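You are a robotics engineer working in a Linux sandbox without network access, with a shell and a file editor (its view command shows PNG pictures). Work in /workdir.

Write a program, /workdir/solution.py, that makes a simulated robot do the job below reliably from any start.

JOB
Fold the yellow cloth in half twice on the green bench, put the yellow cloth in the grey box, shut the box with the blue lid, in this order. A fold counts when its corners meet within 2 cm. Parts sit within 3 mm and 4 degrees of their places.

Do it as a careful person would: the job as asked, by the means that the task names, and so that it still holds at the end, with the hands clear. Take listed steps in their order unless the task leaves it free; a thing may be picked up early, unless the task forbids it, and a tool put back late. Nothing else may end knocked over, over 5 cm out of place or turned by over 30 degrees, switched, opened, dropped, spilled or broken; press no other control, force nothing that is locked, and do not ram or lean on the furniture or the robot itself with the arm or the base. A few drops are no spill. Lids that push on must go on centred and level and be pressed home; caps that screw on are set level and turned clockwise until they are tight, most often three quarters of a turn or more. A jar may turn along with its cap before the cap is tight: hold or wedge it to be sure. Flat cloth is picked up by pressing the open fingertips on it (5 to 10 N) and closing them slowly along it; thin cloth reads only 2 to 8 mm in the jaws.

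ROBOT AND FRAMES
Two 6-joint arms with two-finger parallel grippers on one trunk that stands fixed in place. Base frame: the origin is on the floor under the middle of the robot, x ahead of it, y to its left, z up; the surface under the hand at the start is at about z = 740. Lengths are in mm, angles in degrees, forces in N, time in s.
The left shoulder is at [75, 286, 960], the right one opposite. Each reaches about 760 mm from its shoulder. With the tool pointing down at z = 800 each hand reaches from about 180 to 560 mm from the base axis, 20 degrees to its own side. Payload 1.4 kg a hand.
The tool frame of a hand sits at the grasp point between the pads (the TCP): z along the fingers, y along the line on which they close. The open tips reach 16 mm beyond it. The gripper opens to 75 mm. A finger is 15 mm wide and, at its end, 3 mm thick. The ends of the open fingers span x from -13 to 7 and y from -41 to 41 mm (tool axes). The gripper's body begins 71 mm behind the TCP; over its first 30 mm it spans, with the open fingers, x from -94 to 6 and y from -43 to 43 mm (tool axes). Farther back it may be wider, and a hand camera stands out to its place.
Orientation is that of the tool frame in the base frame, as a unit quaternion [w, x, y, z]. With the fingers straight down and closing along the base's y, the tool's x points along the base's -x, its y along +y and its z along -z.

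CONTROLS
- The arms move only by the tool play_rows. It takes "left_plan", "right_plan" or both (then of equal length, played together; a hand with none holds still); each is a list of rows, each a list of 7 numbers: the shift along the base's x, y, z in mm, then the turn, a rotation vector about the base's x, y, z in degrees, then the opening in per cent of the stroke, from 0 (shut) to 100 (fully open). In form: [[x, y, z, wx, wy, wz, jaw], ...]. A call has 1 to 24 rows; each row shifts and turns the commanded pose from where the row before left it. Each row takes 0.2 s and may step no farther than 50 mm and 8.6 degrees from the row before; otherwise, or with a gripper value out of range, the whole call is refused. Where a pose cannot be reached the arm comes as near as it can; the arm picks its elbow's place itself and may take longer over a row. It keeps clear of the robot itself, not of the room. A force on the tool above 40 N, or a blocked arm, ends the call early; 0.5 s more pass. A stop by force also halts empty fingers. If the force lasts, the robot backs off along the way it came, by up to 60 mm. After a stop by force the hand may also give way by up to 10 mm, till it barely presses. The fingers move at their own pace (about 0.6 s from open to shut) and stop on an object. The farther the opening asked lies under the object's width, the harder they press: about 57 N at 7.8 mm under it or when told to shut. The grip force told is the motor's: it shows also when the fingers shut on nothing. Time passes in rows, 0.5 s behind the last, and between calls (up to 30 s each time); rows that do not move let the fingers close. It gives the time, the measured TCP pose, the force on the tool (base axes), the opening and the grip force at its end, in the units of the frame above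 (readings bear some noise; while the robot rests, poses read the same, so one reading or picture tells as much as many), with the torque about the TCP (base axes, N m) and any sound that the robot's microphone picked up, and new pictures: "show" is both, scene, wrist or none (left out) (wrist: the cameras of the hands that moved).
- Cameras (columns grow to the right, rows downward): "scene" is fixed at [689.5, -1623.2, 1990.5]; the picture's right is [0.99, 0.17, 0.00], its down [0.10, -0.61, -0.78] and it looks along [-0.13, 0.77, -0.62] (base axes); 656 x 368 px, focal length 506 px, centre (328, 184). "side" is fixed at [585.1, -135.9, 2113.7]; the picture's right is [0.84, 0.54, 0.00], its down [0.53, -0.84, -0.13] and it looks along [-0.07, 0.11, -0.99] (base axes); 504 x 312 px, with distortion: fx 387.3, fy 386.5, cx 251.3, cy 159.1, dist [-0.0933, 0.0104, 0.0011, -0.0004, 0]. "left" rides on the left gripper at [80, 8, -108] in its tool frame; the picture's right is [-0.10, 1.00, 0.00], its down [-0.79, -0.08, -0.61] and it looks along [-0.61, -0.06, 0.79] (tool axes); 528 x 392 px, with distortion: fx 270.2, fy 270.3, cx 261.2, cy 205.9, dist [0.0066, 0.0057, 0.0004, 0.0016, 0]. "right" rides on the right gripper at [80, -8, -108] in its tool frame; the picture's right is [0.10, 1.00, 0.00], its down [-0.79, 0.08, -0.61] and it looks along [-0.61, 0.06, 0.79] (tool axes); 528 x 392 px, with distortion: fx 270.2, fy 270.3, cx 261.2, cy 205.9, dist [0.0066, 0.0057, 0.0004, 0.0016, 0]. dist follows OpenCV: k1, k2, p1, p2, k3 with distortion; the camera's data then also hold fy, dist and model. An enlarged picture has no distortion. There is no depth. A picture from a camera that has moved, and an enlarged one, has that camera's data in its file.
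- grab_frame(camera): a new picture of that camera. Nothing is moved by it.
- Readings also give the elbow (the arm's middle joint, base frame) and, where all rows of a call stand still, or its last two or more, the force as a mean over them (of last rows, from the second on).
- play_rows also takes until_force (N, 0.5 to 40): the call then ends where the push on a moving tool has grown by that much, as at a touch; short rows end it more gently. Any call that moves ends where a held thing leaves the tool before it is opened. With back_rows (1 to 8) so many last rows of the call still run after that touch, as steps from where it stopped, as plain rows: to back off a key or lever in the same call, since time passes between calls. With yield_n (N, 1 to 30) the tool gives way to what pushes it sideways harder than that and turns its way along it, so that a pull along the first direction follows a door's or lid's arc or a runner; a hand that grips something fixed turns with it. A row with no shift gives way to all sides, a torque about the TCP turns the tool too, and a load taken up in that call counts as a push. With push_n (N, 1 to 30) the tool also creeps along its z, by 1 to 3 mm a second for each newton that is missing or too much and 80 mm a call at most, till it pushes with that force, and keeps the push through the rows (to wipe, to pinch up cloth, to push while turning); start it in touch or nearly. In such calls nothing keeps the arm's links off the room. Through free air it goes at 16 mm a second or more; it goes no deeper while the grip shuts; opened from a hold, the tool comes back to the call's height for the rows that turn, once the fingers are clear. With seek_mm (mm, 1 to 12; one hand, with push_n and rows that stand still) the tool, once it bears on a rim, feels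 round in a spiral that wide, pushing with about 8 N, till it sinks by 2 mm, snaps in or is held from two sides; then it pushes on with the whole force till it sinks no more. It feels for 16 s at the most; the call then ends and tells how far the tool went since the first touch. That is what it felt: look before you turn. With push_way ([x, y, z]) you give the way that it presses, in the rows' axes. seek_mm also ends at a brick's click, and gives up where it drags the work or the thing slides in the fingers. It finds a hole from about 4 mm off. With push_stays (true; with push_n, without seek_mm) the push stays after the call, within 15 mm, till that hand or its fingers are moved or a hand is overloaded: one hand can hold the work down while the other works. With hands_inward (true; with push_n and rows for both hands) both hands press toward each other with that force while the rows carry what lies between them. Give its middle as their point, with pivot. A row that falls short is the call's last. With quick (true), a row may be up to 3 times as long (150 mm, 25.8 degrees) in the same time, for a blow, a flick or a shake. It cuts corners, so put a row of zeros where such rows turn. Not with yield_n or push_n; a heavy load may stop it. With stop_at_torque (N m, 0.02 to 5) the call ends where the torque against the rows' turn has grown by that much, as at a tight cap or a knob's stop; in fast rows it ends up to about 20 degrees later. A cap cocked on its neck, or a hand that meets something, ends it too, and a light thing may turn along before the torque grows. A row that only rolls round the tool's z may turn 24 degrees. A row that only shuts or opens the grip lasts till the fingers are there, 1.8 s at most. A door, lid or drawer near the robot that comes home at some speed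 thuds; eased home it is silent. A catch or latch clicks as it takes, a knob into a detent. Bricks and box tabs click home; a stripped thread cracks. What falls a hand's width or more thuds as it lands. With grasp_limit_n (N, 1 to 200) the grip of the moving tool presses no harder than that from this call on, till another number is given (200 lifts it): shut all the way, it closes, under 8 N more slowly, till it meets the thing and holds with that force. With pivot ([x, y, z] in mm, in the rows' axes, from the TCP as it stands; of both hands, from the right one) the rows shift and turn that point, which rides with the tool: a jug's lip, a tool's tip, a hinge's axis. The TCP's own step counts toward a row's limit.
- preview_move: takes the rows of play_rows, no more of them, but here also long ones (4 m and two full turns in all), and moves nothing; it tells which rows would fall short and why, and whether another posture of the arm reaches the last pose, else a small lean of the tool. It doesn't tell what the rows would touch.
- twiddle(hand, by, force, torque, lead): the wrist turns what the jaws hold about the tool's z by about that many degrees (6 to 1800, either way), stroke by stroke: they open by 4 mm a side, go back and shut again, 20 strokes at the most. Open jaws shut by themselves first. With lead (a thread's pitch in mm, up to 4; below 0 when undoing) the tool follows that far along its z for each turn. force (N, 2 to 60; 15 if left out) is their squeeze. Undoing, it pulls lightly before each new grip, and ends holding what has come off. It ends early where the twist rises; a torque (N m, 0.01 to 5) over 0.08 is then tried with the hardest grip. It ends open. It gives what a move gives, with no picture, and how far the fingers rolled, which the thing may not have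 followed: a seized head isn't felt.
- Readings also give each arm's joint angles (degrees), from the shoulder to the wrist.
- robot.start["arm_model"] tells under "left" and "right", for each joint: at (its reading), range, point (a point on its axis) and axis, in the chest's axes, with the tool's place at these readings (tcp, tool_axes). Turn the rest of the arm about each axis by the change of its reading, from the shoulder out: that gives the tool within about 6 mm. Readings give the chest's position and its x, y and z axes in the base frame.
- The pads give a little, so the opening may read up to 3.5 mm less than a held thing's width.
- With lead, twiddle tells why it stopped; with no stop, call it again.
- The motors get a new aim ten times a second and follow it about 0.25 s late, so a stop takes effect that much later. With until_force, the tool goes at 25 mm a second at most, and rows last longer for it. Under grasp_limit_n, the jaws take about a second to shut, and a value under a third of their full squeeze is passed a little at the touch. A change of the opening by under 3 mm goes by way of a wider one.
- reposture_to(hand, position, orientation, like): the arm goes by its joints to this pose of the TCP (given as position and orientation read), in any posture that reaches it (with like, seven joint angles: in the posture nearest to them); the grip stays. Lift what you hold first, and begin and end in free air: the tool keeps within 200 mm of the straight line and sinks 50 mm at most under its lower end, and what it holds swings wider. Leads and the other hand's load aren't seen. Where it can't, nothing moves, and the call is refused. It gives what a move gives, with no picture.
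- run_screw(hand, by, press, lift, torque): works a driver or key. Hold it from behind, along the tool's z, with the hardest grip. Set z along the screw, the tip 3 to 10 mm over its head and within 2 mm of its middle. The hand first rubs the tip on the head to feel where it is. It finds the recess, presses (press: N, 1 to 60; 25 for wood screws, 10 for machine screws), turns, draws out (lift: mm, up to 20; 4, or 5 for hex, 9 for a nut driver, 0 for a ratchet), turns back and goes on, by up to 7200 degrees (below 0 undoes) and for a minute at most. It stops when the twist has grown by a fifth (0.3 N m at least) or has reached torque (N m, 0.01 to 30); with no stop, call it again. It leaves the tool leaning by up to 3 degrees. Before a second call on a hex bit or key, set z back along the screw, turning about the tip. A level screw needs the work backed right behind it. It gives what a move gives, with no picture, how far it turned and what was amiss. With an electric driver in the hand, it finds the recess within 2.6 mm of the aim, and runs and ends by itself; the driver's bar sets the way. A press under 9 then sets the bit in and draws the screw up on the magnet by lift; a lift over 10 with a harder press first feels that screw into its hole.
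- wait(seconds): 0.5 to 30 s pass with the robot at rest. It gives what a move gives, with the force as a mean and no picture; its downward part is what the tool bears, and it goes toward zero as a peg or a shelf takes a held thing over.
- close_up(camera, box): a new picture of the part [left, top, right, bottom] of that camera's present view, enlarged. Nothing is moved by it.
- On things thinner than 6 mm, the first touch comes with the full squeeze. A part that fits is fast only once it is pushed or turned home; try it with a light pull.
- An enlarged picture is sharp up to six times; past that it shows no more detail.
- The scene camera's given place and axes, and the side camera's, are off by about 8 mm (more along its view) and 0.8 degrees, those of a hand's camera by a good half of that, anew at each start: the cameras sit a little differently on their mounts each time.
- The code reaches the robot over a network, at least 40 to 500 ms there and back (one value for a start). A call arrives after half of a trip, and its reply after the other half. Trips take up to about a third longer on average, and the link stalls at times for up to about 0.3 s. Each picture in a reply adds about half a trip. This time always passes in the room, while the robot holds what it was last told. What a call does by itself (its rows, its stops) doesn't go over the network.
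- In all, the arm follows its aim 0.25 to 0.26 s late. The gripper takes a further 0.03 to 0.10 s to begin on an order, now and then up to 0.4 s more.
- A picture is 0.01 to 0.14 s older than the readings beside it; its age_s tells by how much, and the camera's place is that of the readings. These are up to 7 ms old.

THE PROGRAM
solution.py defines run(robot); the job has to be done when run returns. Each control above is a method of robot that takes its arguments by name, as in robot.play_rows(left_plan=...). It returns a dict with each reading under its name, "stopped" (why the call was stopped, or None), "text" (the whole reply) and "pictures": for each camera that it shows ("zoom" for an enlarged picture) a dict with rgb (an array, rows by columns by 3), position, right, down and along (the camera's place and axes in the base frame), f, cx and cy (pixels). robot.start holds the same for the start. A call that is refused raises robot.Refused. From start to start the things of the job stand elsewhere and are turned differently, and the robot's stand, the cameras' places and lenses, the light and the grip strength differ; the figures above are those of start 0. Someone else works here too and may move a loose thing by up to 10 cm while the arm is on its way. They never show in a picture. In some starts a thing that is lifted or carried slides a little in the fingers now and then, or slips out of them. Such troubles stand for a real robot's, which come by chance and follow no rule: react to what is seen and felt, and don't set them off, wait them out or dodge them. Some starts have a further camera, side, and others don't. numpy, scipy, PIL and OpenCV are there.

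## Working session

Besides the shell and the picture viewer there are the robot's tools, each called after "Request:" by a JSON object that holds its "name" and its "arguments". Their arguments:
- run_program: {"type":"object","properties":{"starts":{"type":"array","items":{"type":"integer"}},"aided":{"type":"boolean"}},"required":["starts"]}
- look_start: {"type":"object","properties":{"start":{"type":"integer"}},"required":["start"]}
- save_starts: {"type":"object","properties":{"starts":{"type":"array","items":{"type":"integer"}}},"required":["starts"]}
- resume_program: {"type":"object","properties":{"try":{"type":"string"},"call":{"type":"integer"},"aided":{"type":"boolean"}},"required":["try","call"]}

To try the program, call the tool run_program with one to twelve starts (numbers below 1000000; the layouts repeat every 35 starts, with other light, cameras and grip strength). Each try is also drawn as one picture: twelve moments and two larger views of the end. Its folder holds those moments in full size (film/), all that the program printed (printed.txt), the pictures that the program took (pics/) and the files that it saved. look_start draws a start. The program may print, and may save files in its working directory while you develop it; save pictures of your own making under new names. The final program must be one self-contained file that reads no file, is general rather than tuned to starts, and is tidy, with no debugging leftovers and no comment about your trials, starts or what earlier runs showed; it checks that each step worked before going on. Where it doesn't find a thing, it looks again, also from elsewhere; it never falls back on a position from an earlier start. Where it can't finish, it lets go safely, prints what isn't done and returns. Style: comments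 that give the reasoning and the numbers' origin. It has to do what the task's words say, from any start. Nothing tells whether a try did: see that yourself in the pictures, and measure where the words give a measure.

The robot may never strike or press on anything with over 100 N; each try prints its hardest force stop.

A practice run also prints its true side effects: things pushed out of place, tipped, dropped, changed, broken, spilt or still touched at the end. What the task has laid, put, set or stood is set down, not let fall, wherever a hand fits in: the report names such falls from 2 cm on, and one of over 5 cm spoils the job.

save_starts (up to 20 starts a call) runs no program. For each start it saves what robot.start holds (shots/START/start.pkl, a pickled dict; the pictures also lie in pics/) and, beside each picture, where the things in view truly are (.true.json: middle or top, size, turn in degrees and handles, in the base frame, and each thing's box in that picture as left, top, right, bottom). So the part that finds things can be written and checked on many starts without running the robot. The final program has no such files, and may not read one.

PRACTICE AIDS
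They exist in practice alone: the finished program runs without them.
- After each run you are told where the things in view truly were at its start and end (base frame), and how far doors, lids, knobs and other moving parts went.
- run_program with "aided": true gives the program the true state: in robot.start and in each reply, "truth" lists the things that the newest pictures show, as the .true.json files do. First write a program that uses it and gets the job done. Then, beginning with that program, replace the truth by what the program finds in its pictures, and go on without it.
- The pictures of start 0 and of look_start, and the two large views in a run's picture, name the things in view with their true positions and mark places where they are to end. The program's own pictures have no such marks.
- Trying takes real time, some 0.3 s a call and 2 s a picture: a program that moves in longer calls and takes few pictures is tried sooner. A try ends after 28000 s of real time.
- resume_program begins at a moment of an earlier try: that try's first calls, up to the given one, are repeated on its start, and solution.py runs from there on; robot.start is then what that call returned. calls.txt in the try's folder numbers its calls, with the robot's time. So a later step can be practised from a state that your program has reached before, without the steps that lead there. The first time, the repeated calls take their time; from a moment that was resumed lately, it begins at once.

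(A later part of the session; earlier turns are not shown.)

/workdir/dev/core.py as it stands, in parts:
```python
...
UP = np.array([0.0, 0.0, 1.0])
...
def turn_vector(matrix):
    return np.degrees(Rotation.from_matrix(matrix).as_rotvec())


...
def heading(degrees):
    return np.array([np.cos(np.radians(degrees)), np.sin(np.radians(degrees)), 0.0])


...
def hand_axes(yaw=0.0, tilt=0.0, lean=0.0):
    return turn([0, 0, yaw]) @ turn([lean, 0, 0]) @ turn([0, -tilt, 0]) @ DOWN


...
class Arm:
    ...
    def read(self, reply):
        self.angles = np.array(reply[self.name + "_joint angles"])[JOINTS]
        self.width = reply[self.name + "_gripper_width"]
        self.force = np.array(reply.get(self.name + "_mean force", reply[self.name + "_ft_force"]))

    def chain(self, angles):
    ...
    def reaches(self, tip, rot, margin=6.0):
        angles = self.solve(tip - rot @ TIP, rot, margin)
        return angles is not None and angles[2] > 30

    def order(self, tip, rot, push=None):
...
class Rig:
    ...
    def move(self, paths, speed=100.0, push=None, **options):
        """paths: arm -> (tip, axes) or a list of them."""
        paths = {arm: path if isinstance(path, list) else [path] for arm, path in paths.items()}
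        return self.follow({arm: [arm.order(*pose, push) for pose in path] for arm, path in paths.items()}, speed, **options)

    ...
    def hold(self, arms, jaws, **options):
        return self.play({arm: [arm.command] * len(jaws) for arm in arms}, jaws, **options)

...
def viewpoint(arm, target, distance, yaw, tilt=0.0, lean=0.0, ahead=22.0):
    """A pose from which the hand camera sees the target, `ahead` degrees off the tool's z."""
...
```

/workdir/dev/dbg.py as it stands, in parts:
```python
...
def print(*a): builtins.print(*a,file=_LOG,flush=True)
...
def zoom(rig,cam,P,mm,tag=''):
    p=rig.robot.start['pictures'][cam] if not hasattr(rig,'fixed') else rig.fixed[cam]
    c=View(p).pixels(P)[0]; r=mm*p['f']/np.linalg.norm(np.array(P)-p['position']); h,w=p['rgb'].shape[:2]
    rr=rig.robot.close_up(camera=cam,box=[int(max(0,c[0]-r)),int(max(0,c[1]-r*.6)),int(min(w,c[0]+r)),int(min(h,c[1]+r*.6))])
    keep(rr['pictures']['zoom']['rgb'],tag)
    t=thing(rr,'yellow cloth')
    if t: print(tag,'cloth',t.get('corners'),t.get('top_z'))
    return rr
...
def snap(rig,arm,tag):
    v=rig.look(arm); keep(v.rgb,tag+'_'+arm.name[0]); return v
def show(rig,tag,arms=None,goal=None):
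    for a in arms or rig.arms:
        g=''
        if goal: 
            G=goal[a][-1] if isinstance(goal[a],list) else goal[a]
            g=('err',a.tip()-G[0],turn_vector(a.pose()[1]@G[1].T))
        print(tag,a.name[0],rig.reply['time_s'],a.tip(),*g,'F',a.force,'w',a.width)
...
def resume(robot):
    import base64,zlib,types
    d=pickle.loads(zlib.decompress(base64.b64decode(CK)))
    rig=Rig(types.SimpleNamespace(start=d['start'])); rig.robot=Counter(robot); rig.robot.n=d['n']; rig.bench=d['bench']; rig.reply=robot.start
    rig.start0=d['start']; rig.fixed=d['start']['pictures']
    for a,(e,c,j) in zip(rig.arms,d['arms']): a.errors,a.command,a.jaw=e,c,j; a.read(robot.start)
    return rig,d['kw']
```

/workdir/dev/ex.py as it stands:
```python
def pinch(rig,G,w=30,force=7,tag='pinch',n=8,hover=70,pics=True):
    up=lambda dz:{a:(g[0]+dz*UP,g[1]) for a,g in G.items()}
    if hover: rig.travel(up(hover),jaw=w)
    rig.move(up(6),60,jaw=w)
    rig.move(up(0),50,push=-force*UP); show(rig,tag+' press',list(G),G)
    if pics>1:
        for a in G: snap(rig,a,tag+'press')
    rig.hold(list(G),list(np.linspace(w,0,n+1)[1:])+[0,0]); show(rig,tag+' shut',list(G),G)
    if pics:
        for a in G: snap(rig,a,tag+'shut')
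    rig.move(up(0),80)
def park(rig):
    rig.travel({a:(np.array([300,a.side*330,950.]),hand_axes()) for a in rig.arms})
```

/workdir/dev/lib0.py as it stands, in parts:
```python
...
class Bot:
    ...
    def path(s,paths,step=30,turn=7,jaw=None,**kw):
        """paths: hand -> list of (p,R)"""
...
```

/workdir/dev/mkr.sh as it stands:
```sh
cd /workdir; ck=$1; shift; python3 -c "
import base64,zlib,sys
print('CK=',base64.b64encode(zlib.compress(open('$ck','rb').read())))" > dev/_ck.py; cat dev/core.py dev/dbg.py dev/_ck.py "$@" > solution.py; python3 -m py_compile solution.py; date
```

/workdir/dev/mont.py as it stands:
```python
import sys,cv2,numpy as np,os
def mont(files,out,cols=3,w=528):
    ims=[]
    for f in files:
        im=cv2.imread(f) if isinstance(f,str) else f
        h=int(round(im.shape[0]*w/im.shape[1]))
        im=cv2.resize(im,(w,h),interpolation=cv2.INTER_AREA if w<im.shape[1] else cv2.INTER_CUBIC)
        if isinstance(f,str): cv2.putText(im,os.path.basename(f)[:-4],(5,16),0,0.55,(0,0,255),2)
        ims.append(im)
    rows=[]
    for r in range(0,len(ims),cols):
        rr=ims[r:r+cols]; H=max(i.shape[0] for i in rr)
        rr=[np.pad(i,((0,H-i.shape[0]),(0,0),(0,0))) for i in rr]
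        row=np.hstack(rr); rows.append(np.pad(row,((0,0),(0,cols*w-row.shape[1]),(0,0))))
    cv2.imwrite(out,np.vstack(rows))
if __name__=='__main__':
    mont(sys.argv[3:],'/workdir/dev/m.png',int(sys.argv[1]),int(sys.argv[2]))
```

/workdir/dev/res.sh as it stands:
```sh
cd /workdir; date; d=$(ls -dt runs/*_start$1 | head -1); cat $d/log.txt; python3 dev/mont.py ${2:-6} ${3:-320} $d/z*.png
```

View /workdir/dev/m.png

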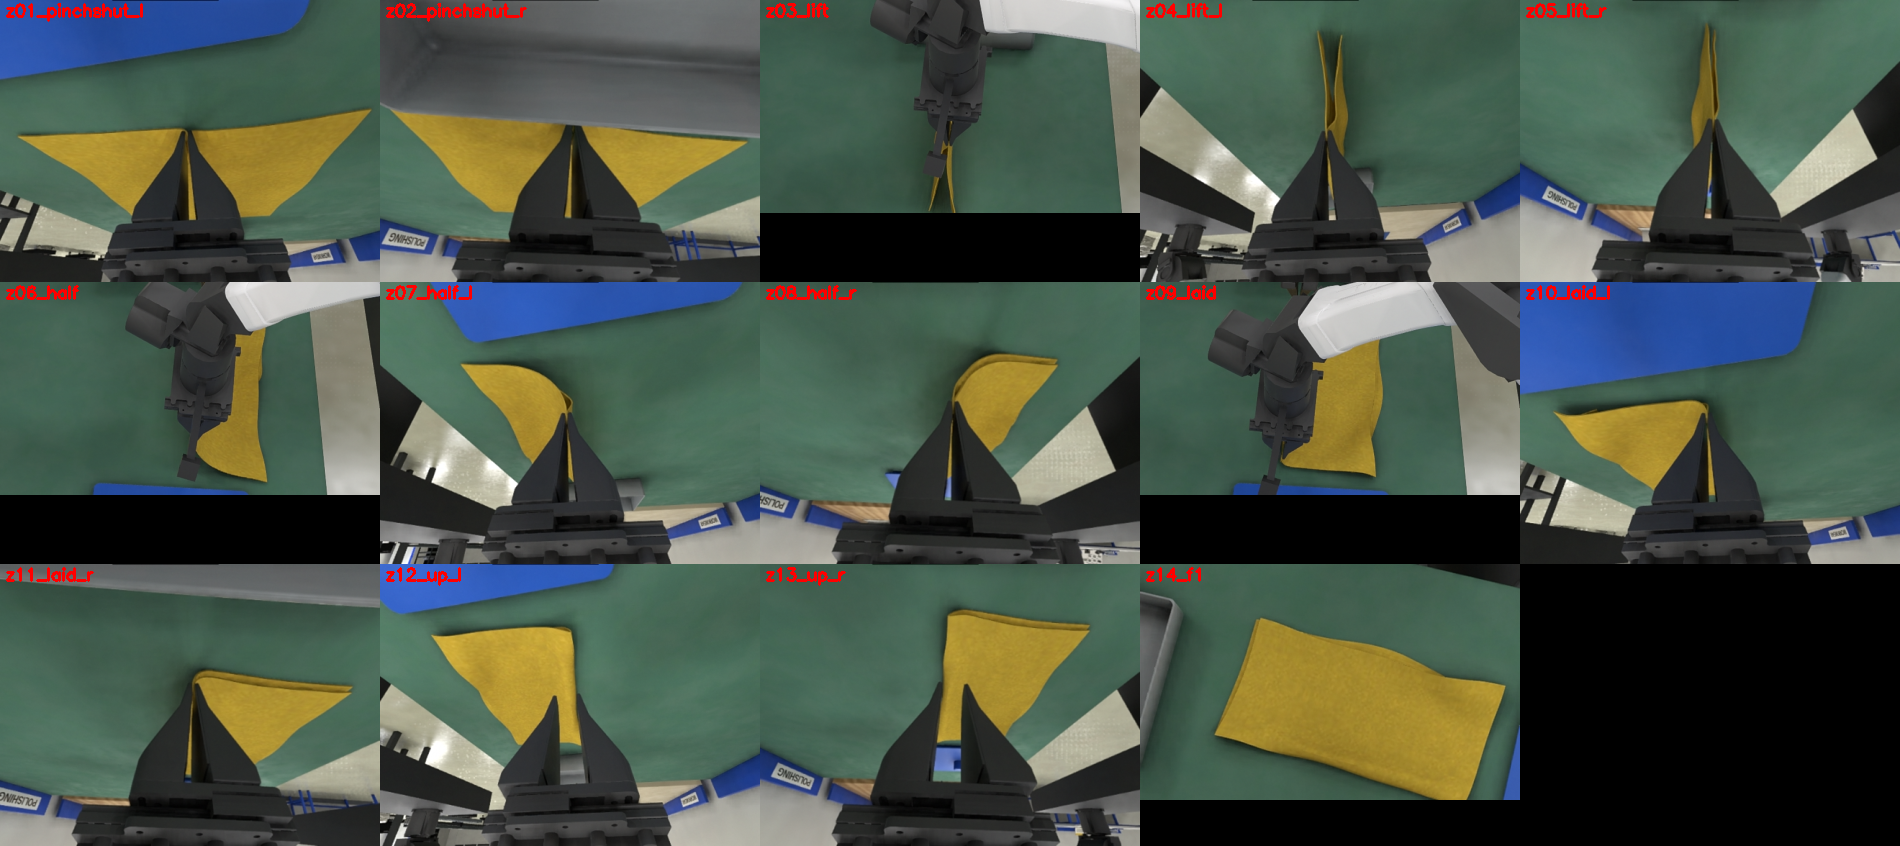

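View /workdir/start0/pics/000_side.png

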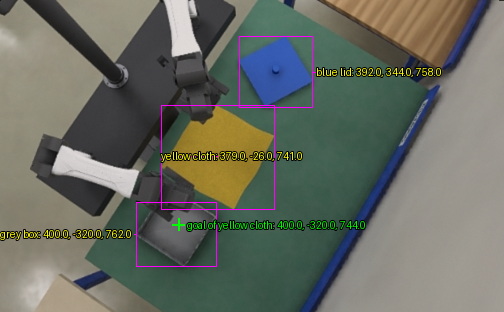

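```bash
cd /workdir; cat > dev/e5.py <<'EOF'
def test(rig,a,P,yaw,w,force,tag,n=8,tilt=0,lift=50):
    G={a:(np.array([*P,rig.bench+2]),hand_axes(yaw,tilt))}
    pinch(rig,G,w,force,tag,n=n,pics=False)
    g=G[a]
    rig.move({a:(g[0]+lift*UP,g[1])},70); show(rig,tag+' lifted',[a]); snap(rig,a,tag)
    zoom(rig,'scene',g[0]+20*UP,130,tag)
    rig.move({a:(g[0]+4*UP,g[1])},70); rig.move({a:g},50,push=-5*UP)
    rig.hold([a],list(np.linspace(0,w,7)[1:])+[w])
    rig.move({a:(g[0]+100*UP,g[1])},100)
def run(robot):
    rig,kw=resume(robot); L,R=rig.arms
    test(rig,L,(425,50),0,70,10,'w70f10')
    test(rig,L,(425,50),0,30,18,'w30f18')
    park(rig)
    test(rig,R,(415,-120),0,50,3,'w50f3')
    test(rig,R,(415,-120),0,16,10,'w16f10')
    park(rig); zoom(rig,'side',[420,-40,740],220,'end')
EOF
bash dev/mkr.sh runs/009_start1/f1.ck dev/ex.py dev/e5.py
```

```text
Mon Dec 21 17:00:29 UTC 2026
```

Request:
{"name": "resume_program", "arguments": {"try": "009_start1", "call": 44, "aided": true}}

```text
start 1: the program ran to its end; ended at 164 s after 51 calls; force stops 0; side effects: none; picture: runs/010_start1/film.png
truly, at the start (base frame, mm): yellow cloth middle [479.0, -72.0, 741.0]; green bench top [599.0, -50.0, 740.0], turned -90.0 degrees; box top [450.0, -370.0, 744.0], turned -90.0 degrees; blue lid middle [436.0, 246.0, 758.0], turned 1.0 degrees; grey box middle [450.0, -370.0, 762.0], turned -90.0 degrees
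truly, at the end (base frame, mm): yellow cloth middle [420.0, -22.0, 746.0]; green bench top [599.0, -50.0, 740.0], turned -90.0 degrees; box top [450.0, -370.0, 744.0], turned -90.0 degrees; blue lid middle [436.0, 246.0, 758.0], turned 1.0 degrees; grey box middle [450.0, -370.0, 762.0], turned -90.0 degrees
```

```bash
cd /workdir; bash dev/res.sh 1 4 450
```

```text
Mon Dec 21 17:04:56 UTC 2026
w70f10 press l 67.1 [423.1  53.6 740.5] err [-1.9  3.6 -1. ] [0.6 0.5 0. ] F [ 1.3 -0.6  8.9] w 69.2
w70f10 shut l 70.7 [422.7  53.6 740.4] err [-2.3  3.6 -1.1] [0.7 0.4 0. ] F [-0.6  0.6  9.4] w 2.6
w70f10 lifted l 73.6 [423.8  51.  786.7] F [ 1.8 -0.4  0. ] w 2.7
w70f10 cloth [[482.0, -159.0, 743.0], [494.0, 72.0, 780.0], [373.0, 94.0, 744.0], [347.0, -151.0, 741.0]] 813.0
w30f18 press l 87.0 [424.8  53.  738.9] err [-0.2  3.  -2.5] [0.6 0.1 0.3] F [-3.5  0.5 18.5] w 30.4
w30f18 shut l 94.6 [422.9  53.2 739.7] err [-2.1  3.2 -1.8] [ 0.7  0.5 -0.1] F [-1.1  0.9 17.2] w 8.4
w30f18 lifted l 97.9 [423.6  47.9 787. ] F [-1.1  1.3 -2.8] w 7.5
w30f18 cloth [[488.0, -154.0, 755.0], [489.0, 77.0, 800.0], [368.0, 95.0, 741.0], [348.0, -147.0, 741.0]] 827.0
w50f3 press r 113.9 [ 417.6 -120.5  742.2] err [ 2.6 -0.5  0.7] [ 0.4 -0.4 -0. ] F [ 1.2 -0.8  3.4] w 49.7
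stopped stopped in row 6 (right hand): the held thing left the tool; the commanded pose is now the measured one []
w50f3 shut r 121.5 [ 417.9 -120.8  743.4] err [ 2.9 -0.8  1.9] [ 0.5 -0.4 -0.1] F [0.  0.1 2.7] w 15.1
w50f3 lifted r 124.5 [ 414.5 -121.7  786.4] F [-4.5 -1.6 -1. ] w 3.1
w50f3 cloth [[456.0, -151.0, 781.0], [489.0, 83.0, 748.0], [357.0, 115.0, 742.0], [358.0, -149.0, 776.0]] 810.0
w16f10 press r 136.9 [ 415.  -119.5  742. ] err [-0.   0.5  0.5] [-0.3 -0.2  0.1] F [ 3.2  1.3 10.4] w 15.8
w16f10 shut r 146.6 [ 415.7 -120.1  741.2] err [ 0.7 -0.1 -0.3] [-0.5 -0.3  0.3] F [ 0.1  0.  10.7] w 1.5
w16f10 lifted r 149.4 [ 413.8 -120.6  786.3] F [ 0.   0.9 -0.1] w 0.0
w16f10 cloth [[473.0, -168.0, 747.0], [490.0, 83.0, 744.0], [357.0, 116.0, 742.0], [347.0, -157.0, 742.0]] 778.0
end cloth [[475.0, -169.0, 746.0], [490.0, 83.0, 744.0], [357.0, 116.0, 742.0], [346.0, -158.0, 743.0]] 778.0
```

View /workdir/dev/m.png

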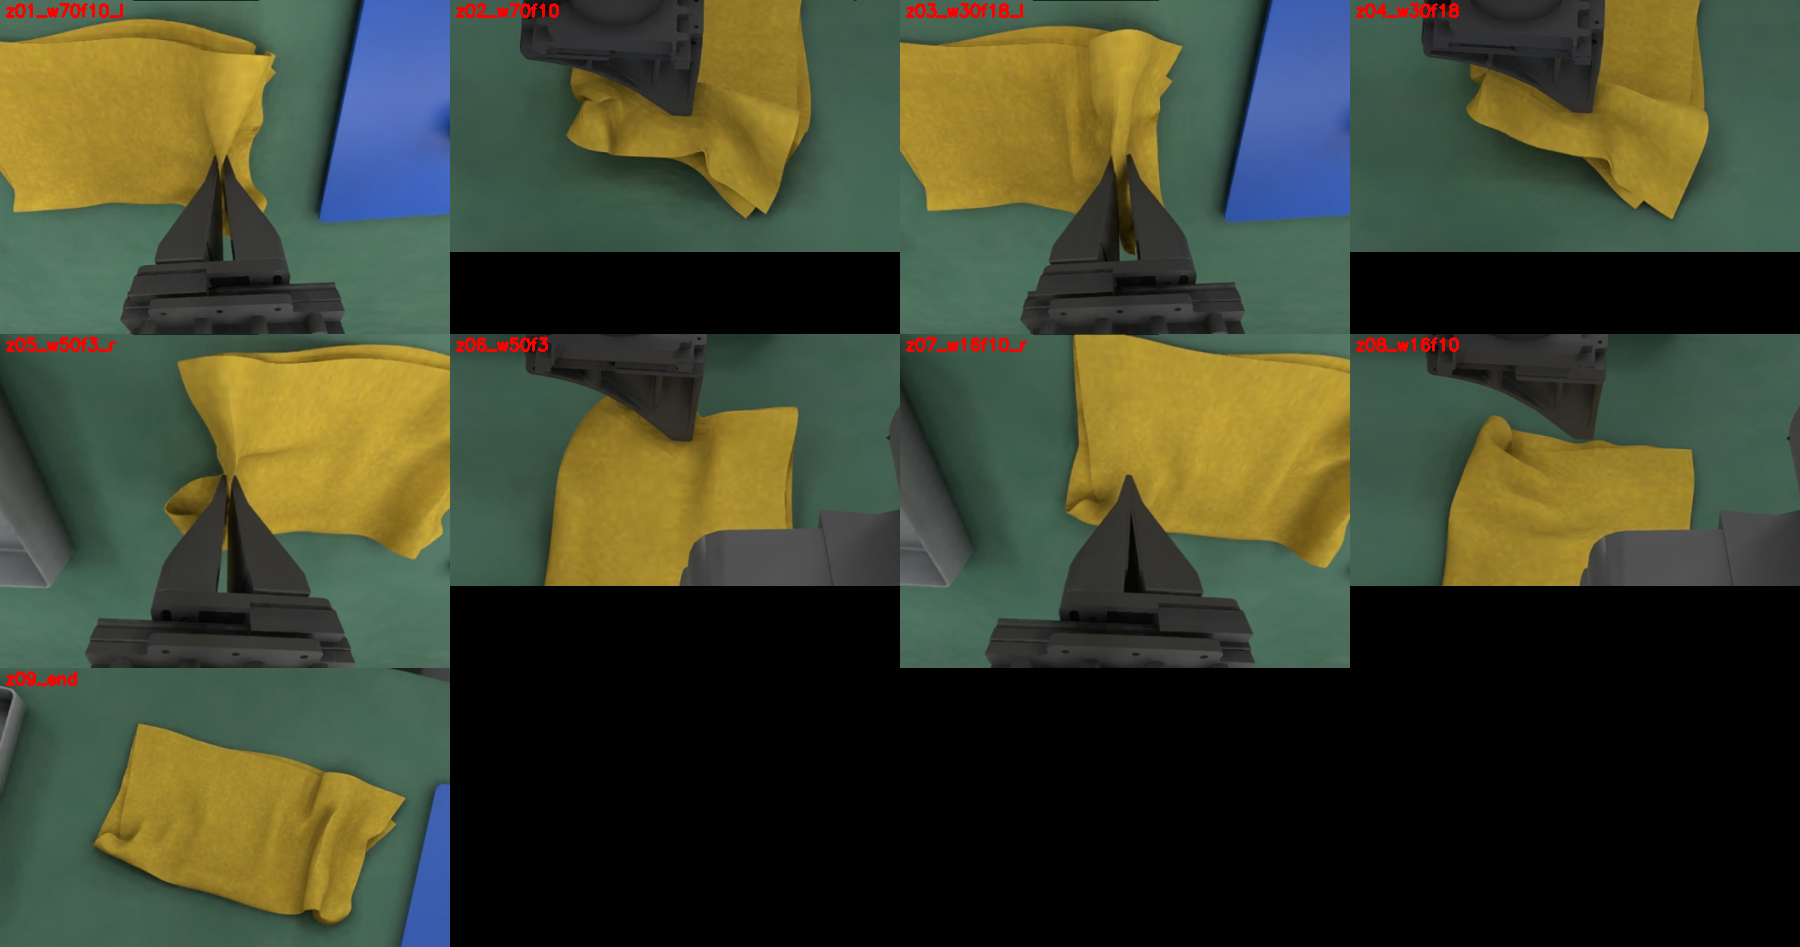

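```bash
cd /workdir; cat > dev/e6.py <<'EOF'
def preview(rig,G):
    plans={}
    for a,g in G.items():
        try: p,r=a.order(*g)
        except Trouble: return 'IK '+a.name
        rows=[]; cur=a.command
        for pp,rr in [(p+60*UP+[0,a.side*100,0],r),(p,r)]:
            rows.append([*(pp-cur[0]).tolist(),*turn_vector(rr@cur[1].T).tolist(),70.]); cur=(pp,rr)
        plans[a.name+'_plan']=rows
    r=rig.robot.preview_move(**plans)
    return r['text'].replace('\n',' | ')[:330]
def run(robot):
    rig,kw=resume(robot); L,R=rig.arms
    for th in (0,45,90):
        for tl,tr in ((20,20),(30,30),(40,40)):
            u=heading(90-th); c=np.array([420,0,745.])
            print('out',th,tl,preview(rig,{L:(c+70*u,hand_axes(-90-th,tl)),R:(c-70*u,hand_axes(90-th,tr))}))
    u=heading(0); c=np.array([420,0,745.])
    for tl,tr in ((0,20),(0,35),(0,50),(-15,35),(15,50)):
        print('same',tl,tr,preview(rig,{L:(c+70*u,hand_axes(0,tl)),R:(c-70*u,hand_axes(0,tr))}))
    a=R; P=np.array([419,-40,rig.bench+2]); w=60
    G={a:(P,hand_axes(-2,0))}; g=G[a]
    pinch(rig,G,w,6,pics=True,n=8)
    at=lambda d,z:(g[0]+d*heading(88)+z*UP,g[1]); Ln=120
    rig.move({a:at(0,60)},70); zoom(rig,'scene',P+[0,0,40],150,'l60')
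    rig.move({a:at(0,Ln+25)},70); show(rig,'lift',[a]); zoom(rig,'scene',P+[0,0,60],170,'lift'); snap(rig,a,'lift')
    rig.move({L:viewpoint(L,P+[0,0,80],330,-70,35)},200); snap(rig,L,'lift')
    rig.move({a:[at(Ln*.4,Ln+25)]},70)
    rig.move({a:[at(Ln*.4-20,Ln-8),at(-Ln*.1-20,Ln*.5)]},50); snap(rig,a,'half'); snap(rig,L,'half')
    rig.move({a:at(-Ln*.6-25,12)},50); snap(rig,a,'laid'); snap(rig,L,'laid')
    rig.hold([a],[5,10,16,16])
    rig.move({a:at(-Ln*.6-45,100)},70); snap(rig,a,'up'); snap(rig,L,'up')
    park(rig); zoom(rig,'side',P,150,'end')
EOF
bash dev/mkr.sh runs/009_start1/f1.ck dev/ex.py dev/e6.py
```

```text
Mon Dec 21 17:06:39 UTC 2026
```

Request:
{"name": "resume_program", "arguments": {"try": "009_start1", "call": 44, "aided": true}}

```text
start 1: the program crashed; ended at 86 s after 20 calls; force stops 0; side effects: gc cloth is still touched; picture: runs/011_start1/film.png
truly, at the start (base frame, mm): yellow cloth middle [479.0, -72.0, 741.0]; green bench top [599.0, -50.0, 740.0], turned -90.0 degrees; box top [450.0, -370.0, 744.0], turned -90.0 degrees; blue lid middle [436.0, 246.0, 758.0], turned 1.0 degrees; grey box middle [450.0, -370.0, 762.0], turned -90.0 degrees
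truly, at the end (base frame, mm): yellow cloth middle [418.0, -44.0, 820.0]; green bench top [599.0, -50.0, 740.0], turned -90.0 degrees; box top [450.0, -370.0, 744.0], turned -90.0 degrees; blue lid middle [436.0, 246.0, 758.0], turned 1.0 degrees; grey box middle [450.0, -370.0, 762.0], turned -90.0 degrees
Traceback (most recent call last):
  File "solution.py", line 565, in run
    rig.move({a:[at(Ln*.4,Ln+25)]},70)
    ~~~~~~~~^^^^^^^^^^^^^^^^^^^^^^^^^^
  File "solution.py", line 391, in move
    return self.follow({arm: [arm.order(*pose, push) for pose in path] for arm, path in paths.items()}, speed, **options)
                              ~~~~~~~~~^^^^^^^^^^^^^
  File "solution.py", line 152, in order
    raise Trouble(f"the {self.name} hand cannot reach {np.round(tip)}")
<run_path>.Trouble: the right hand cannot reach [421.   8. 886.]
```

```bash
cd /workdir; bash dev/res.sh 1 4 450
```

```text
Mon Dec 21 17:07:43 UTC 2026
out 0 20 every row is in reach
out 0 30 every row is in reach
out 0 40 every row is in reach
out 45 20 every row is in reach
out 45 30 left hand would fall short: row 1, 2 (row 1: joint 6 at its end (1 is at the shoulder); short by 11.0 mm and 6.0 degrees; another posture of the arm reaches the last pose)
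out 45 40 left hand would fall short: row 1, 2 (row 1: joint 6 at its end (1 is at the shoulder); short by 21.0 mm and 11.0 degrees; another posture of the arm reaches the last pose)
out 90 20 IK left
out 90 30 IK left
out 90 40 IK left
same 0 20 IK left
same 0 35 IK left
same 0 50 IK left
same -15 35 IK left
same 15 50 every row is in reach
pinch press r 68.0 [420.6 -41.4 742.3] err [ 1.6 -1.4  0.8] [-0.  -0.4 -0. ] F [ 0.7 -0.2  7.1] w 60.2
pinch shut r 75.7 [420.6 -39.8 743.4] err [1.6 0.2 1.9] [-0.  -0.5 -0. ] F [ 0.3 -0.2  6.5] w 8.8
l60 cloth [[346.0, -152.0, 741.0], [482.0, -161.0, 756.0], [490.0, 68.0, 746.0], [331.0, 68.0, 741.0]] 828.0
lift r 82.0 [419.2 -43.7 881.5] F [ 0.3  0.3 -1.3] w 2.8
lift cloth [[480.0, -101.0, 767.0], [485.0, -35.0, 845.0], [397.0, 9.0, 766.0], [343.0, -42.0, 872.0]] 899.0
```

View /workdir/dev/m.png

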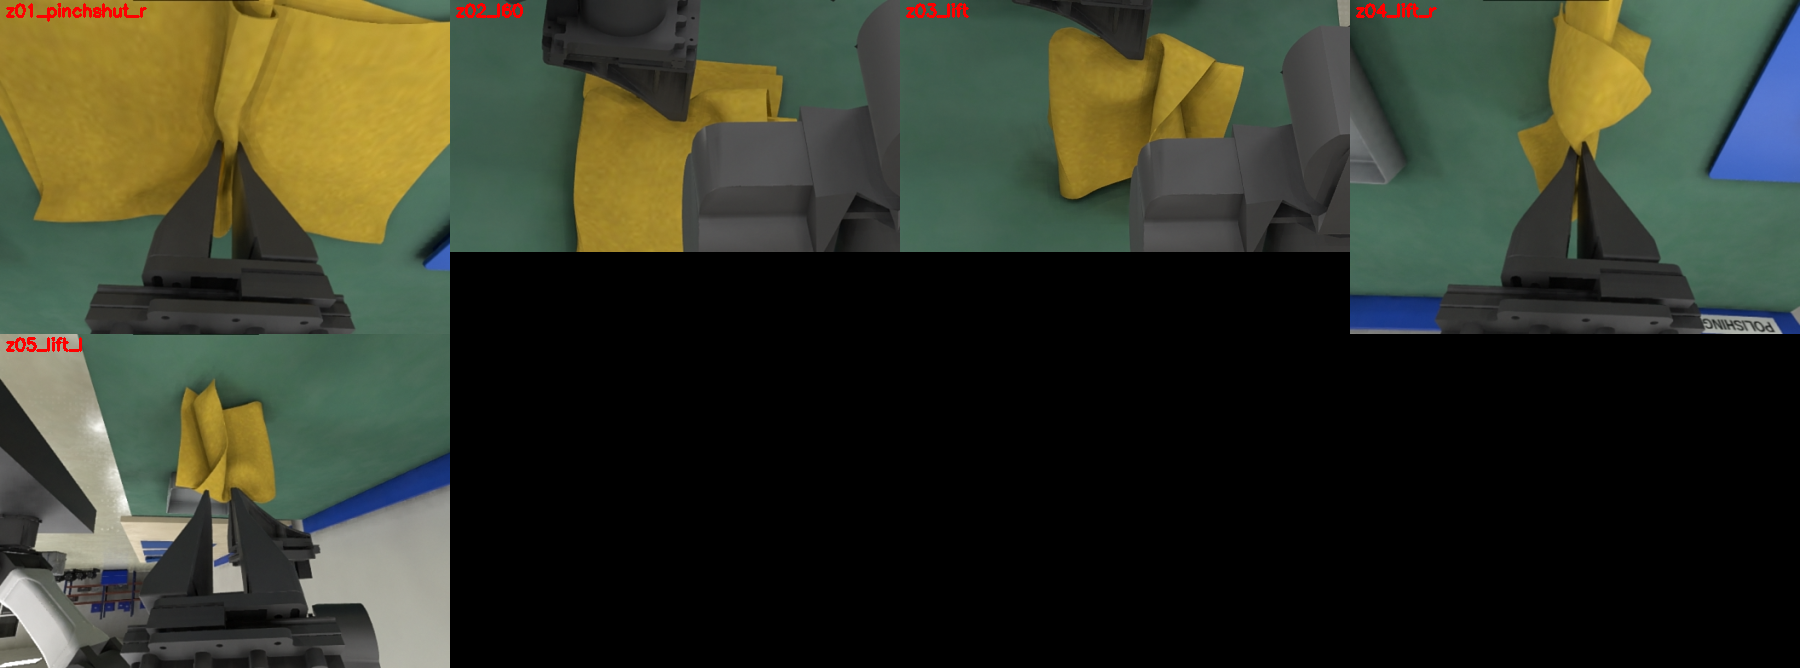

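```bash
cd /workdir; cat > dev/lay.py <<'EOF'
import json,glob,pickle,numpy as np
def layout(n):
    T={}
    for f in glob.glob(f'/workdir/shots/{n}/pics/*.true.json'):
        for t in json.load(open(f))['things']: T[t['name']]=t
    return T
def start(n): return pickle.load(open(f'/workdir/shots/{n}/start.pkl','rb'))
if __name__=='__main__':
    for n in range(35):
        T=layout(n); c=np.array(T['yellow cloth']['corners']); e=c[1]-c[0]
        print(n,'edge',T['green bench']['top'][0]-359,'cloth',T['yellow cloth']['centre'][:2],round((np.degrees(np.arctan2(e[1],e[0]))+45)%90-45),'box',T['grey box']['centre'][:2],'lid',T['blue lid']['centre'][:2],(T['blue lid']['yaw']+45)%90-45, start(n)['chest position'])
EOF
python3 dev/lay.py
cat > dev/t_reach.py <<'EOF'
exec(open('/workdir/dev/core.py').read())
import sys; sys.path.insert(0,'/workdir/dev'); from lay import *
s=start(1); L=Arm('left',s); R=Arm('right',s)
print(L.limits)
# far hand = left; maximal x of pinch at given y for yaw/tilt
for name,yaws,tilts in (('camera out',(-90,-105,-120,-135,-150),(0,10,20,30)),('camera in',(0,15,30,45),(10,0,-10,-20))):
  for yaw in yaws:
    for t in tilts:
        out=[]
        for y in (-50,0,50,100,150):
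            xs=[x for x in range(250,720,10) if L.reaches(np.array([x,y,741.]),hand_axes(yaw,t),4)]
            out.append(f'{min(xs)}-{max(xs)}' if xs else '   -   ')
        print(name,yaw,t,out)
EOF
python3 dev/t_reach.py
```

```text
0 edge 190.0 cloth [379.0, -26.0] 3 box [400.0, -320.0] lid [392.0, 344.0] -29.0 [0.2, -0.1, 960.0]
1 edge 240.0 cloth [479.0, -72.0] -2 box [450.0, -370.0] lid [436.0, 246.0] 1.0 [0.2, -0.1, 960.1]
2 edge 190.0 cloth [447.0, -26.0] -9 box [400.0, -370.0] lid [412.0, 326.0] -13.0 [0.0, -0.1, 960.0]
3 edge 190.0 cloth [392.0, 21.0] -2 box [400.0, -320.0] lid [432.0, 356.0] -36.0 [-0.2, -0.1, 959.9]
4 edge 190.0 cloth [375.0, 2.0] -12 box [400.0, -320.0] lid [519.0, 420.0] 16.0 [-0.1, -0.2, 960.0]
5 edge 290.0 cloth [485.0, -31.0] -3 box [500.0, -320.0] lid [489.0, 315.0] -43.0 [-0.2, 0.0, 960.0]
6 edge 290.0 cloth [558.0, -131.0] -2 box [500.0, -420.0] lid [626.0, 242.0] -33.0 [0.0, 0.1, 960.2]
7 edge 290.0 cloth [515.0, -38.0] 1 box [500.0, -370.0] lid [479.0, 251.0] 21.0 [-0.1, -0.0, 959.9]
8 edge 290.0 cloth [514.0, -42.0] -6 box [500.0, -370.0] lid [570.0, 317.0] 4.0 [-0.1, 0.2, 959.9]
9 edge 190.0 cloth [396.0, -46.0] -1 box [400.0, -320.0] lid [459.0, 301.0] 19.0 [0.0, 0.1, 960.0]
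10 edge 190.0 cloth [380.0, -56.0] -3 box [400.0, -370.0] lid [454.0, 301.0] -2.0 [0.1, 0.1, 959.9]
11 edge 190.0 cloth [448.0, -67.0] 4 box [400.0, -420.0] lid [377.0, 327.0] -19.0 [0.1, 0.0, 960.1]
12 edge 240.0 cloth [458.0, -19.0] -9 box [450.0, -320.0] lid [472.0, 371.0] 21.0 [0.0, -0.3, 960.0]
13 edge 240.0 cloth [426.0, -17.0] -2 box [450.0, -320.0] lid [504.0, 355.0] 34.0 [-0.1, -0.0, 960.1]
14 edge 190.0 cloth [416.0, -40.0] -10 box [400.0, -370.0] lid [440.0, 389.0] -7.0 [0.0, 0.1, 960.1]
15 edge 240.0 cloth [434.0, -15.0] -1 box [450.0, -320.0] lid [448.0, 346.0] -45.0 [0.1, -0.1, 959.8]
16 edge 190.0 cloth [424.0, -136.0] -6 box [400.0, -420.0] lid [404.0, 256.0] -5.0 [-0.1, -0.1, 959.8]
17 edge 340.0 cloth [499.0, -89.0] -1 box [550.0, -370.0] lid [532.0, 323.0] 25.0 [-0.0, 0.1, 960.0]
18 edge 290.0 cloth [547.0, -85.0] -1 box [500.0, -370.0] lid [544.0, 221.0] -5.0 [-0.1, -0.0, 959.8]
19 edge 290.0 cloth [464.0, -10.0] 0 box [500.0, -370.0] lid [498.0, 382.0] -36.0 [0.1, -0.0, 960.0]
20 edge 190.0 cloth [449.0, 33.0] -3 box [400.0, -320.0] lid [538.0, 372.0] -17.0 [-0.1, -0.1, 960.2]
21 edge 240.0 cloth [493.0, -42.0] -3 box [450.0, -320.0] lid [443.0, 329.0] -24.0 [0.1, -0.0, 960.1]
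22 edge 190.0 cloth [412.0, -37.0] 16 box [400.0, -370.0] lid [371.0, 266.0] -41.0 [-0.0, 0.2, 960.0]
23 edge 190.0 cloth [369.0, -37.0] 6 box [400.0, -370.0] lid [507.0, 324.0] -36.0 [-0.0, -0.1, 959.9]
24 edge 240.0 cloth [454.0, -19.0] -2 box [450.0, -320.0] lid [629.0, 313.0] 25.0 [0.0, 0.1, 960.0]
25 edge 240.0 cloth [417.0, -14.0] -2 box [450.0, -320.0] lid [407.0, 409.0] 12.0 [-0.1, -0.0, 960.0]
26 edge 290.0 cloth [469.0, -140.0] -2 box [500.0, -420.0] lid [509.0, 220.0] -29.0 [-0.1, 0.1, 959.9]
27 edge 340.0 cloth [583.0, 47.0] 7 box [550.0, -270.0] lid [559.0, 362.0] -35.0 [-0.1, -0.0, 960.1]
28 edge 340.0 cloth [524.0, 39.0] 0 box [550.0, -270.0] lid [567.0, 370.0] 4.0 [-0.1, -0.0, 960.0]
29 edge 190.0 cloth [447.0, -70.0] 5 box [400.0, -370.0] lid [516.0, 322.0] -6.0 [0.0, -0.1, 959.9]
30 edge 240.0 cloth [489.0, -28.0] -1 box [450.0, -320.0] lid [411.0, 296.0] 13.0 [-0.1, -0.0, 960.1]
31 edge 240.0 cloth [427.0, -10.0] 5 box [450.0, -320.0] lid [512.0, 299.0] 40.0 [-0.1, 0.0, 960.0]
32 edge 240.0 cloth [478.0, -69.0] 15 box [450.0, -420.0] lid [513.0, 307.0] 36.0 [0.1, 0.1, 960.0]
33 edge 240.0 cloth [400.0, 29.0] -4 box [450.0, -320.0] lid [527.0, 418.0] -35.0 [0.1, 0.2, 959.9]
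34 edge 290.0 cloth [455.0, -25.0] -6 box [500.0, -370.0] lid [583.0, 277.0] -44.0 [0.1, -0.2, 960.0]
[[-148.  173.]
 [ -88.  118.]
 [   2.  175.]
 [ -88.   88.]
 [   2.  178.]
 [-118.  118.]]
camera out -90 0 ['250-400', '250-450', '250-490', '250-520', '250-550']
camera out -90 10 ['250-450', '250-490', '250-520', '250-540', '250-560']
camera out -90 20 ['250-490', '250-520', '250-540', '250-560', '250-570']
camera out -90 30 ['250-520', '250-540', '250-560', '250-580', '250-580']
camera out -105 0 ['250-420', '250-470', '250-510', '250-540', '250-560']
camera out -105 10 ['250-450', '250-490', '250-520', '250-550', '250-560']
camera out -105 20 ['250-480', '250-510', '250-530', '250-550', '250-560']
camera out -105 30 ['250-490', '250-520', '250-540', '250-550', '250-560']
camera out -120 0 ['250-440', '250-480', '250-520', '250-550', '250-570']
camera out -120 10 ['250-450', '250-490', '250-520', '250-550', '250-560']
camera out -120 20 ['250-460', '250-490', '250-520', '250-540', '250-550']
camera out -120 30 ['250-470', '250-490', '250-510', '250-530', '250-540']
camera out -135 0 ['250-450', '250-500', '250-540', '250-560', '250-570']
camera out -135 10 ['250-450', '250-490', '250-520', '250-550', '250-480']
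camera out -135 20 ['250-450', '250-480', '250-510', '250-500', '250-380']
camera out -135 30 ['250-440', '250-470', '250-490', '250-390', '250-280']
camera out -150 0 ['250-470', '250-520', '250-470', '250-400', '250-340']
camera out -150 10 ['250-450', '250-490', '250-420', '250-350', '250-280']
camera out -150 20 ['250-430', '250-420', '250-360', '250-290', '   -   ']
camera out -150 30 ['250-410', '250-350', '250-290', '   -   ', '   -   ']
camera in 0 10 ['250-450', '250-490', '250-520', '250-540', '250-560']
camera in 0 0 ['250-400', '250-440', '250-470', '250-500', '250-520']
camera in 0 -10 ['250-360', '250-400', '250-430', '250-450', '250-470']
camera in 0 -20 ['250-320', '250-360', '250-390', '250-410', '250-430']
camera in 15 10 ['250-450', '250-490', '250-520', '250-540', '250-560']
camera in 15 0 ['250-420', '250-450', '250-480', '250-500', '250-520']
camera in 15 -10 ['250-380', '250-420', '250-450', '250-470', '250-480']
camera in 15 -20 ['250-350', '250-390', '250-410', '250-430', '250-440']
camera in 30 10 ['250-450', '250-490', '250-520', '250-540', '250-560']
camera in 30 0 ['250-430', '250-470', '250-490', '250-510', '250-530']
camera in 30 -10 ['250-410', '250-440', '250-470', '250-480', '250-500']
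camera in 30 -20 ['250-390', '250-420', '250-440', '250-450', '250-460']
camera in 45 10 ['250-450', '250-490', '250-520', '250-540', '250-560']
camera in 45 0 ['250-450', '250-480', '250-500', '250-520', '250-540']
camera in 45 -10 ['250-440', '250-470', '250-490', '250-500', '250-510']
camera in 45 -20 ['250-430', '250-450', '250-470', '250-480', '250-490']
```

```bash
cd /workdir; python3 -c "
import sys; sys.path.insert(0,'dev'); from lay import *
np.set_printoptions(precision=3,suppress=True,linewidth=200)
for n in (1,7):
  s=start(n)
  for k in ('left','right'):
    m=s['arm_model'][k]
    for key,v in m.items(): print(k,key,np.array(v).tolist())
"
cat > dev/t_k.py <<'EOF'
exec(open('/workdir/dev/core.py').read())
import sys; sys.path.insert(0,'/workdir/dev'); from lay import *
np.set_printoptions(precision=3,suppress=True,linewidth=200)
s=start(1); L=Arm('left',s); R=Arm('right',s)
for a in (L,R):
  for q in ([0,0,90,90,90,0],[0,0,90,0,90,0]):
    p,r,P,A=a.chain(np.array(q,float)); print(q,'\n',p,'\n',r,'\n',np.c_[P,A])
EOF
python3 dev/t_k.py
```

```text
left at [-21.45, 5.81, 0.0, 103.03, 71.1, 90.56, -21.29]
left range [[-148.0, 173.0], [-88.0, 118.0], [0.0, 0.0], [2.0, 175.0], [-88.0, 88.0], [2.0, 178.0], [-118.0, 118.0]]
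left point [[60.0, 300.0, -40.9], [78.6, 307.3, 0.0], [78.6, 307.3, 0.0], [103.5, 317.1, 262.6], [337.3, 408.9, 240.3], [374.2, 423.4, 166.3], [337.3, 409.3, 131.0]]
left axis [[0.0, 0.0, -1.0], [-0.3657, 0.9307, 0.0], [0.0, 0.0, 0.0], [-0.3657, 0.9307, 0.0], [-0.3657, 0.9307, 0.0], [0.9307, 0.3657, 0.001], [0.0026, -0.0094, 1.0]]
left slides [False, False, False, False, False, False, False]
left tcp [293.0, 410.4, 0.1]
left tool_axes [[-1.0, -0.0029, 0.0026], [-0.0029, 1.0, 0.0094], [-0.0026, 0.0094, -1.0]]
right at [-0.29, 17.66, 0.0, 88.87, 74.41, 89.74, -0.7]
right range [[-148.0, 173.0], [-88.0, 118.0], [0.0, 0.0], [2.0, 175.0], [-88.0, 88.0], [2.0, 178.0], [-118.0, 118.0]]
right point [[60.0, -300.0, -40.9], [80.0, -300.1, 0.0], [80.0, -300.1, 0.0], [160.1, -300.5, 251.6], [412.0, -301.8, 239.4], [450.3, -302.0, 164.7], [410.2, -301.6, 130.1]]
right axis [[0.0, 0.0, 1.0], [0.0051, 1.0, 0.0], [0.0, 0.0, 0.0], [0.0051, 1.0, 0.0], [0.0051, 1.0, 0.0], [-0.9999, 0.0051, 0.0163], [-0.0163, 0.0047, -0.9999]]
right slides [False, False, False, False, False, False, False]
right tcp [364.1, -301.3, -0.2]
right tool_axes [[-0.9998, -0.0071, 0.0163], [-0.007, 1.0, 0.0048], [-0.0163, 0.0047, -0.9999]]
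left at [-22.62, 5.55, 0.0, 98.2, 76.2, 90.67, -22.48]
left range [[-148.0, 173.0], [-88.0, 118.0], [0.0, 0.0], [2.0, 175.0], [-88.0, 88.0], [2.0, 178.0], [-118.0, 118.0]]
left point [[60.0, 300.0, -40.9], [78.5, 307.7, 0.0], [78.5, 307.7, 0.0], [102.0, 317.5, 262.8], [334.9, 414.5, 262.8], [371.4, 429.7, 188.9], [334.8, 414.9, 153.5]]
left axis [[0.0, 0.0, -1.0], [-0.3845, 0.9231, 0.0], [0.0, 0.0, 0.0], [-0.3845, 0.9231, 0.0], [-0.3845, 0.9231, 0.0], [0.9231, 0.3845, 0.001], [0.0036, -0.0113, 0.9999]]
left slides [False, False, False, False, False, False, False]
left tcp [290.3, 416.3, 22.7]
left tool_axes [[-1.0, -0.0024, 0.0036], [-0.0024, 0.9999, 0.0113], [-0.0036, 0.0113, -0.9999]]
right at [13.07, 9.42, 0.0, 99.06, 72.54, 89.77, 13.13]
right range [[-148.0, 173.0], [-88.0, 118.0], [0.0, 0.0], [2.0, 175.0], [-88.0, 88.0], [2.0, 178.0], [-118.0, 118.0]]
right point [[60.0, -300.0, -40.9], [79.5, -295.5, 0.0], [79.5, -295.5, 0.0], [121.5, -285.7, 260.4], [366.4, -228.8, 239.7], [403.6, -220.2, 165.0], [364.5, -229.2, 130.4]]
right axis [[0.0, 0.0, 1.0], [-0.2261, 0.9741, 0.0], [0.0, 0.0, 0.0], [-0.2261, 0.9741, 0.0], [-0.2261, 0.9741, 0.0], [-0.974, -0.2261, 0.0177], [-0.0182, -0.0001, -0.9998]]
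right slides [False, False, False, False, False, False, False]
right tcp [318.1, -229.1, 0.2]
right tool_axes [[-0.9998, 0.0012, 0.0182], [0.0012, 1.0, -0.0001], [-0.0182, -0.0001, -0.9998]]
[0, 0, 90, 90, 90, 0] 
 [ 281.209  299.861 1043.746] 
 [[-1. -0. -0.]
 [-0.  1. -0.]
 [ 0. -0. -1.]] 
 [[  60.2    299.9    919.2      0.       0.      -1.   ]
 [  80.181  299.893  960.1     -0.       1.       0.   ]
 [  80.22   299.907 1224.06    -0.       1.      -0.   ]
 [ 325.141  299.851 1284.066   -0.       1.      -0.   ]
 [ 364.71   299.853 1210.025    1.       0.      -0.   ]
 [ 325.173  299.879 1174.764    0.       0.       1.   ]]
[0, 0, 90, 0, 90, 0] 
 [ 565.461  299.867 1240.134] 
 [[-0.  0.  1.]
 [-0.  1. -0.]
 [-1. -0. -0.]] 
 [[  60.2    299.9    919.2      0.       0.      -1.   ]
 [  80.181  299.893  960.1     -0.       1.       0.   ]
 [  80.22   299.907 1224.06    -0.       1.      -0.   ]
 [ 325.141  299.851 1284.066   -0.       1.      -0.   ]
 [ 399.182  299.853 1323.635    0.       0.       1.   ]
 [ 434.443  299.881 1284.098   -1.       0.       0.   ]]
[0, 0, 90, 90, 90, 0] 
 [ 281.194 -300.075 1043.765] 
 [[-1.  0.  0.]
 [ 0.  1.  0.]
 [-0.  0. -1.]] 
 [[  60.2   -300.1    919.2      0.       0.       1.   ]
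 [  80.2   -300.099  960.1      0.       1.       0.   ]
 [  80.199 -300.09  1224.143    0.       1.       0.   ]
 [ 325.163 -300.115 1284.118    0.       1.       0.   ]
 [ 364.683 -300.121 1210.057   -1.       0.      -0.   ]
 [ 325.155 -300.084 1174.803    0.       0.      -1.   ]]
[0, 0, 90, 0, 90, 0] 
 [ 565.516 -300.086 1240.15 ] 
 [[ 0. -0.  1.]
 [ 0.  1.  0.]
 [-1.  0.  0.]] 
 [[  60.2   -300.1    919.2      0.       0.       1.   ]
 [  80.2   -300.099  960.1      0.       1.       0.   ]
 [  80.199 -300.09  1224.143    0.       1.       0.   ]
 [ 325.163 -300.115 1284.118    0.       1.       0.   ]
 [ 399.224 -300.123 1323.639    0.       0.      -1.   ]
 [ 434.478 -300.088 1284.11     1.       0.       0.   ]]
```

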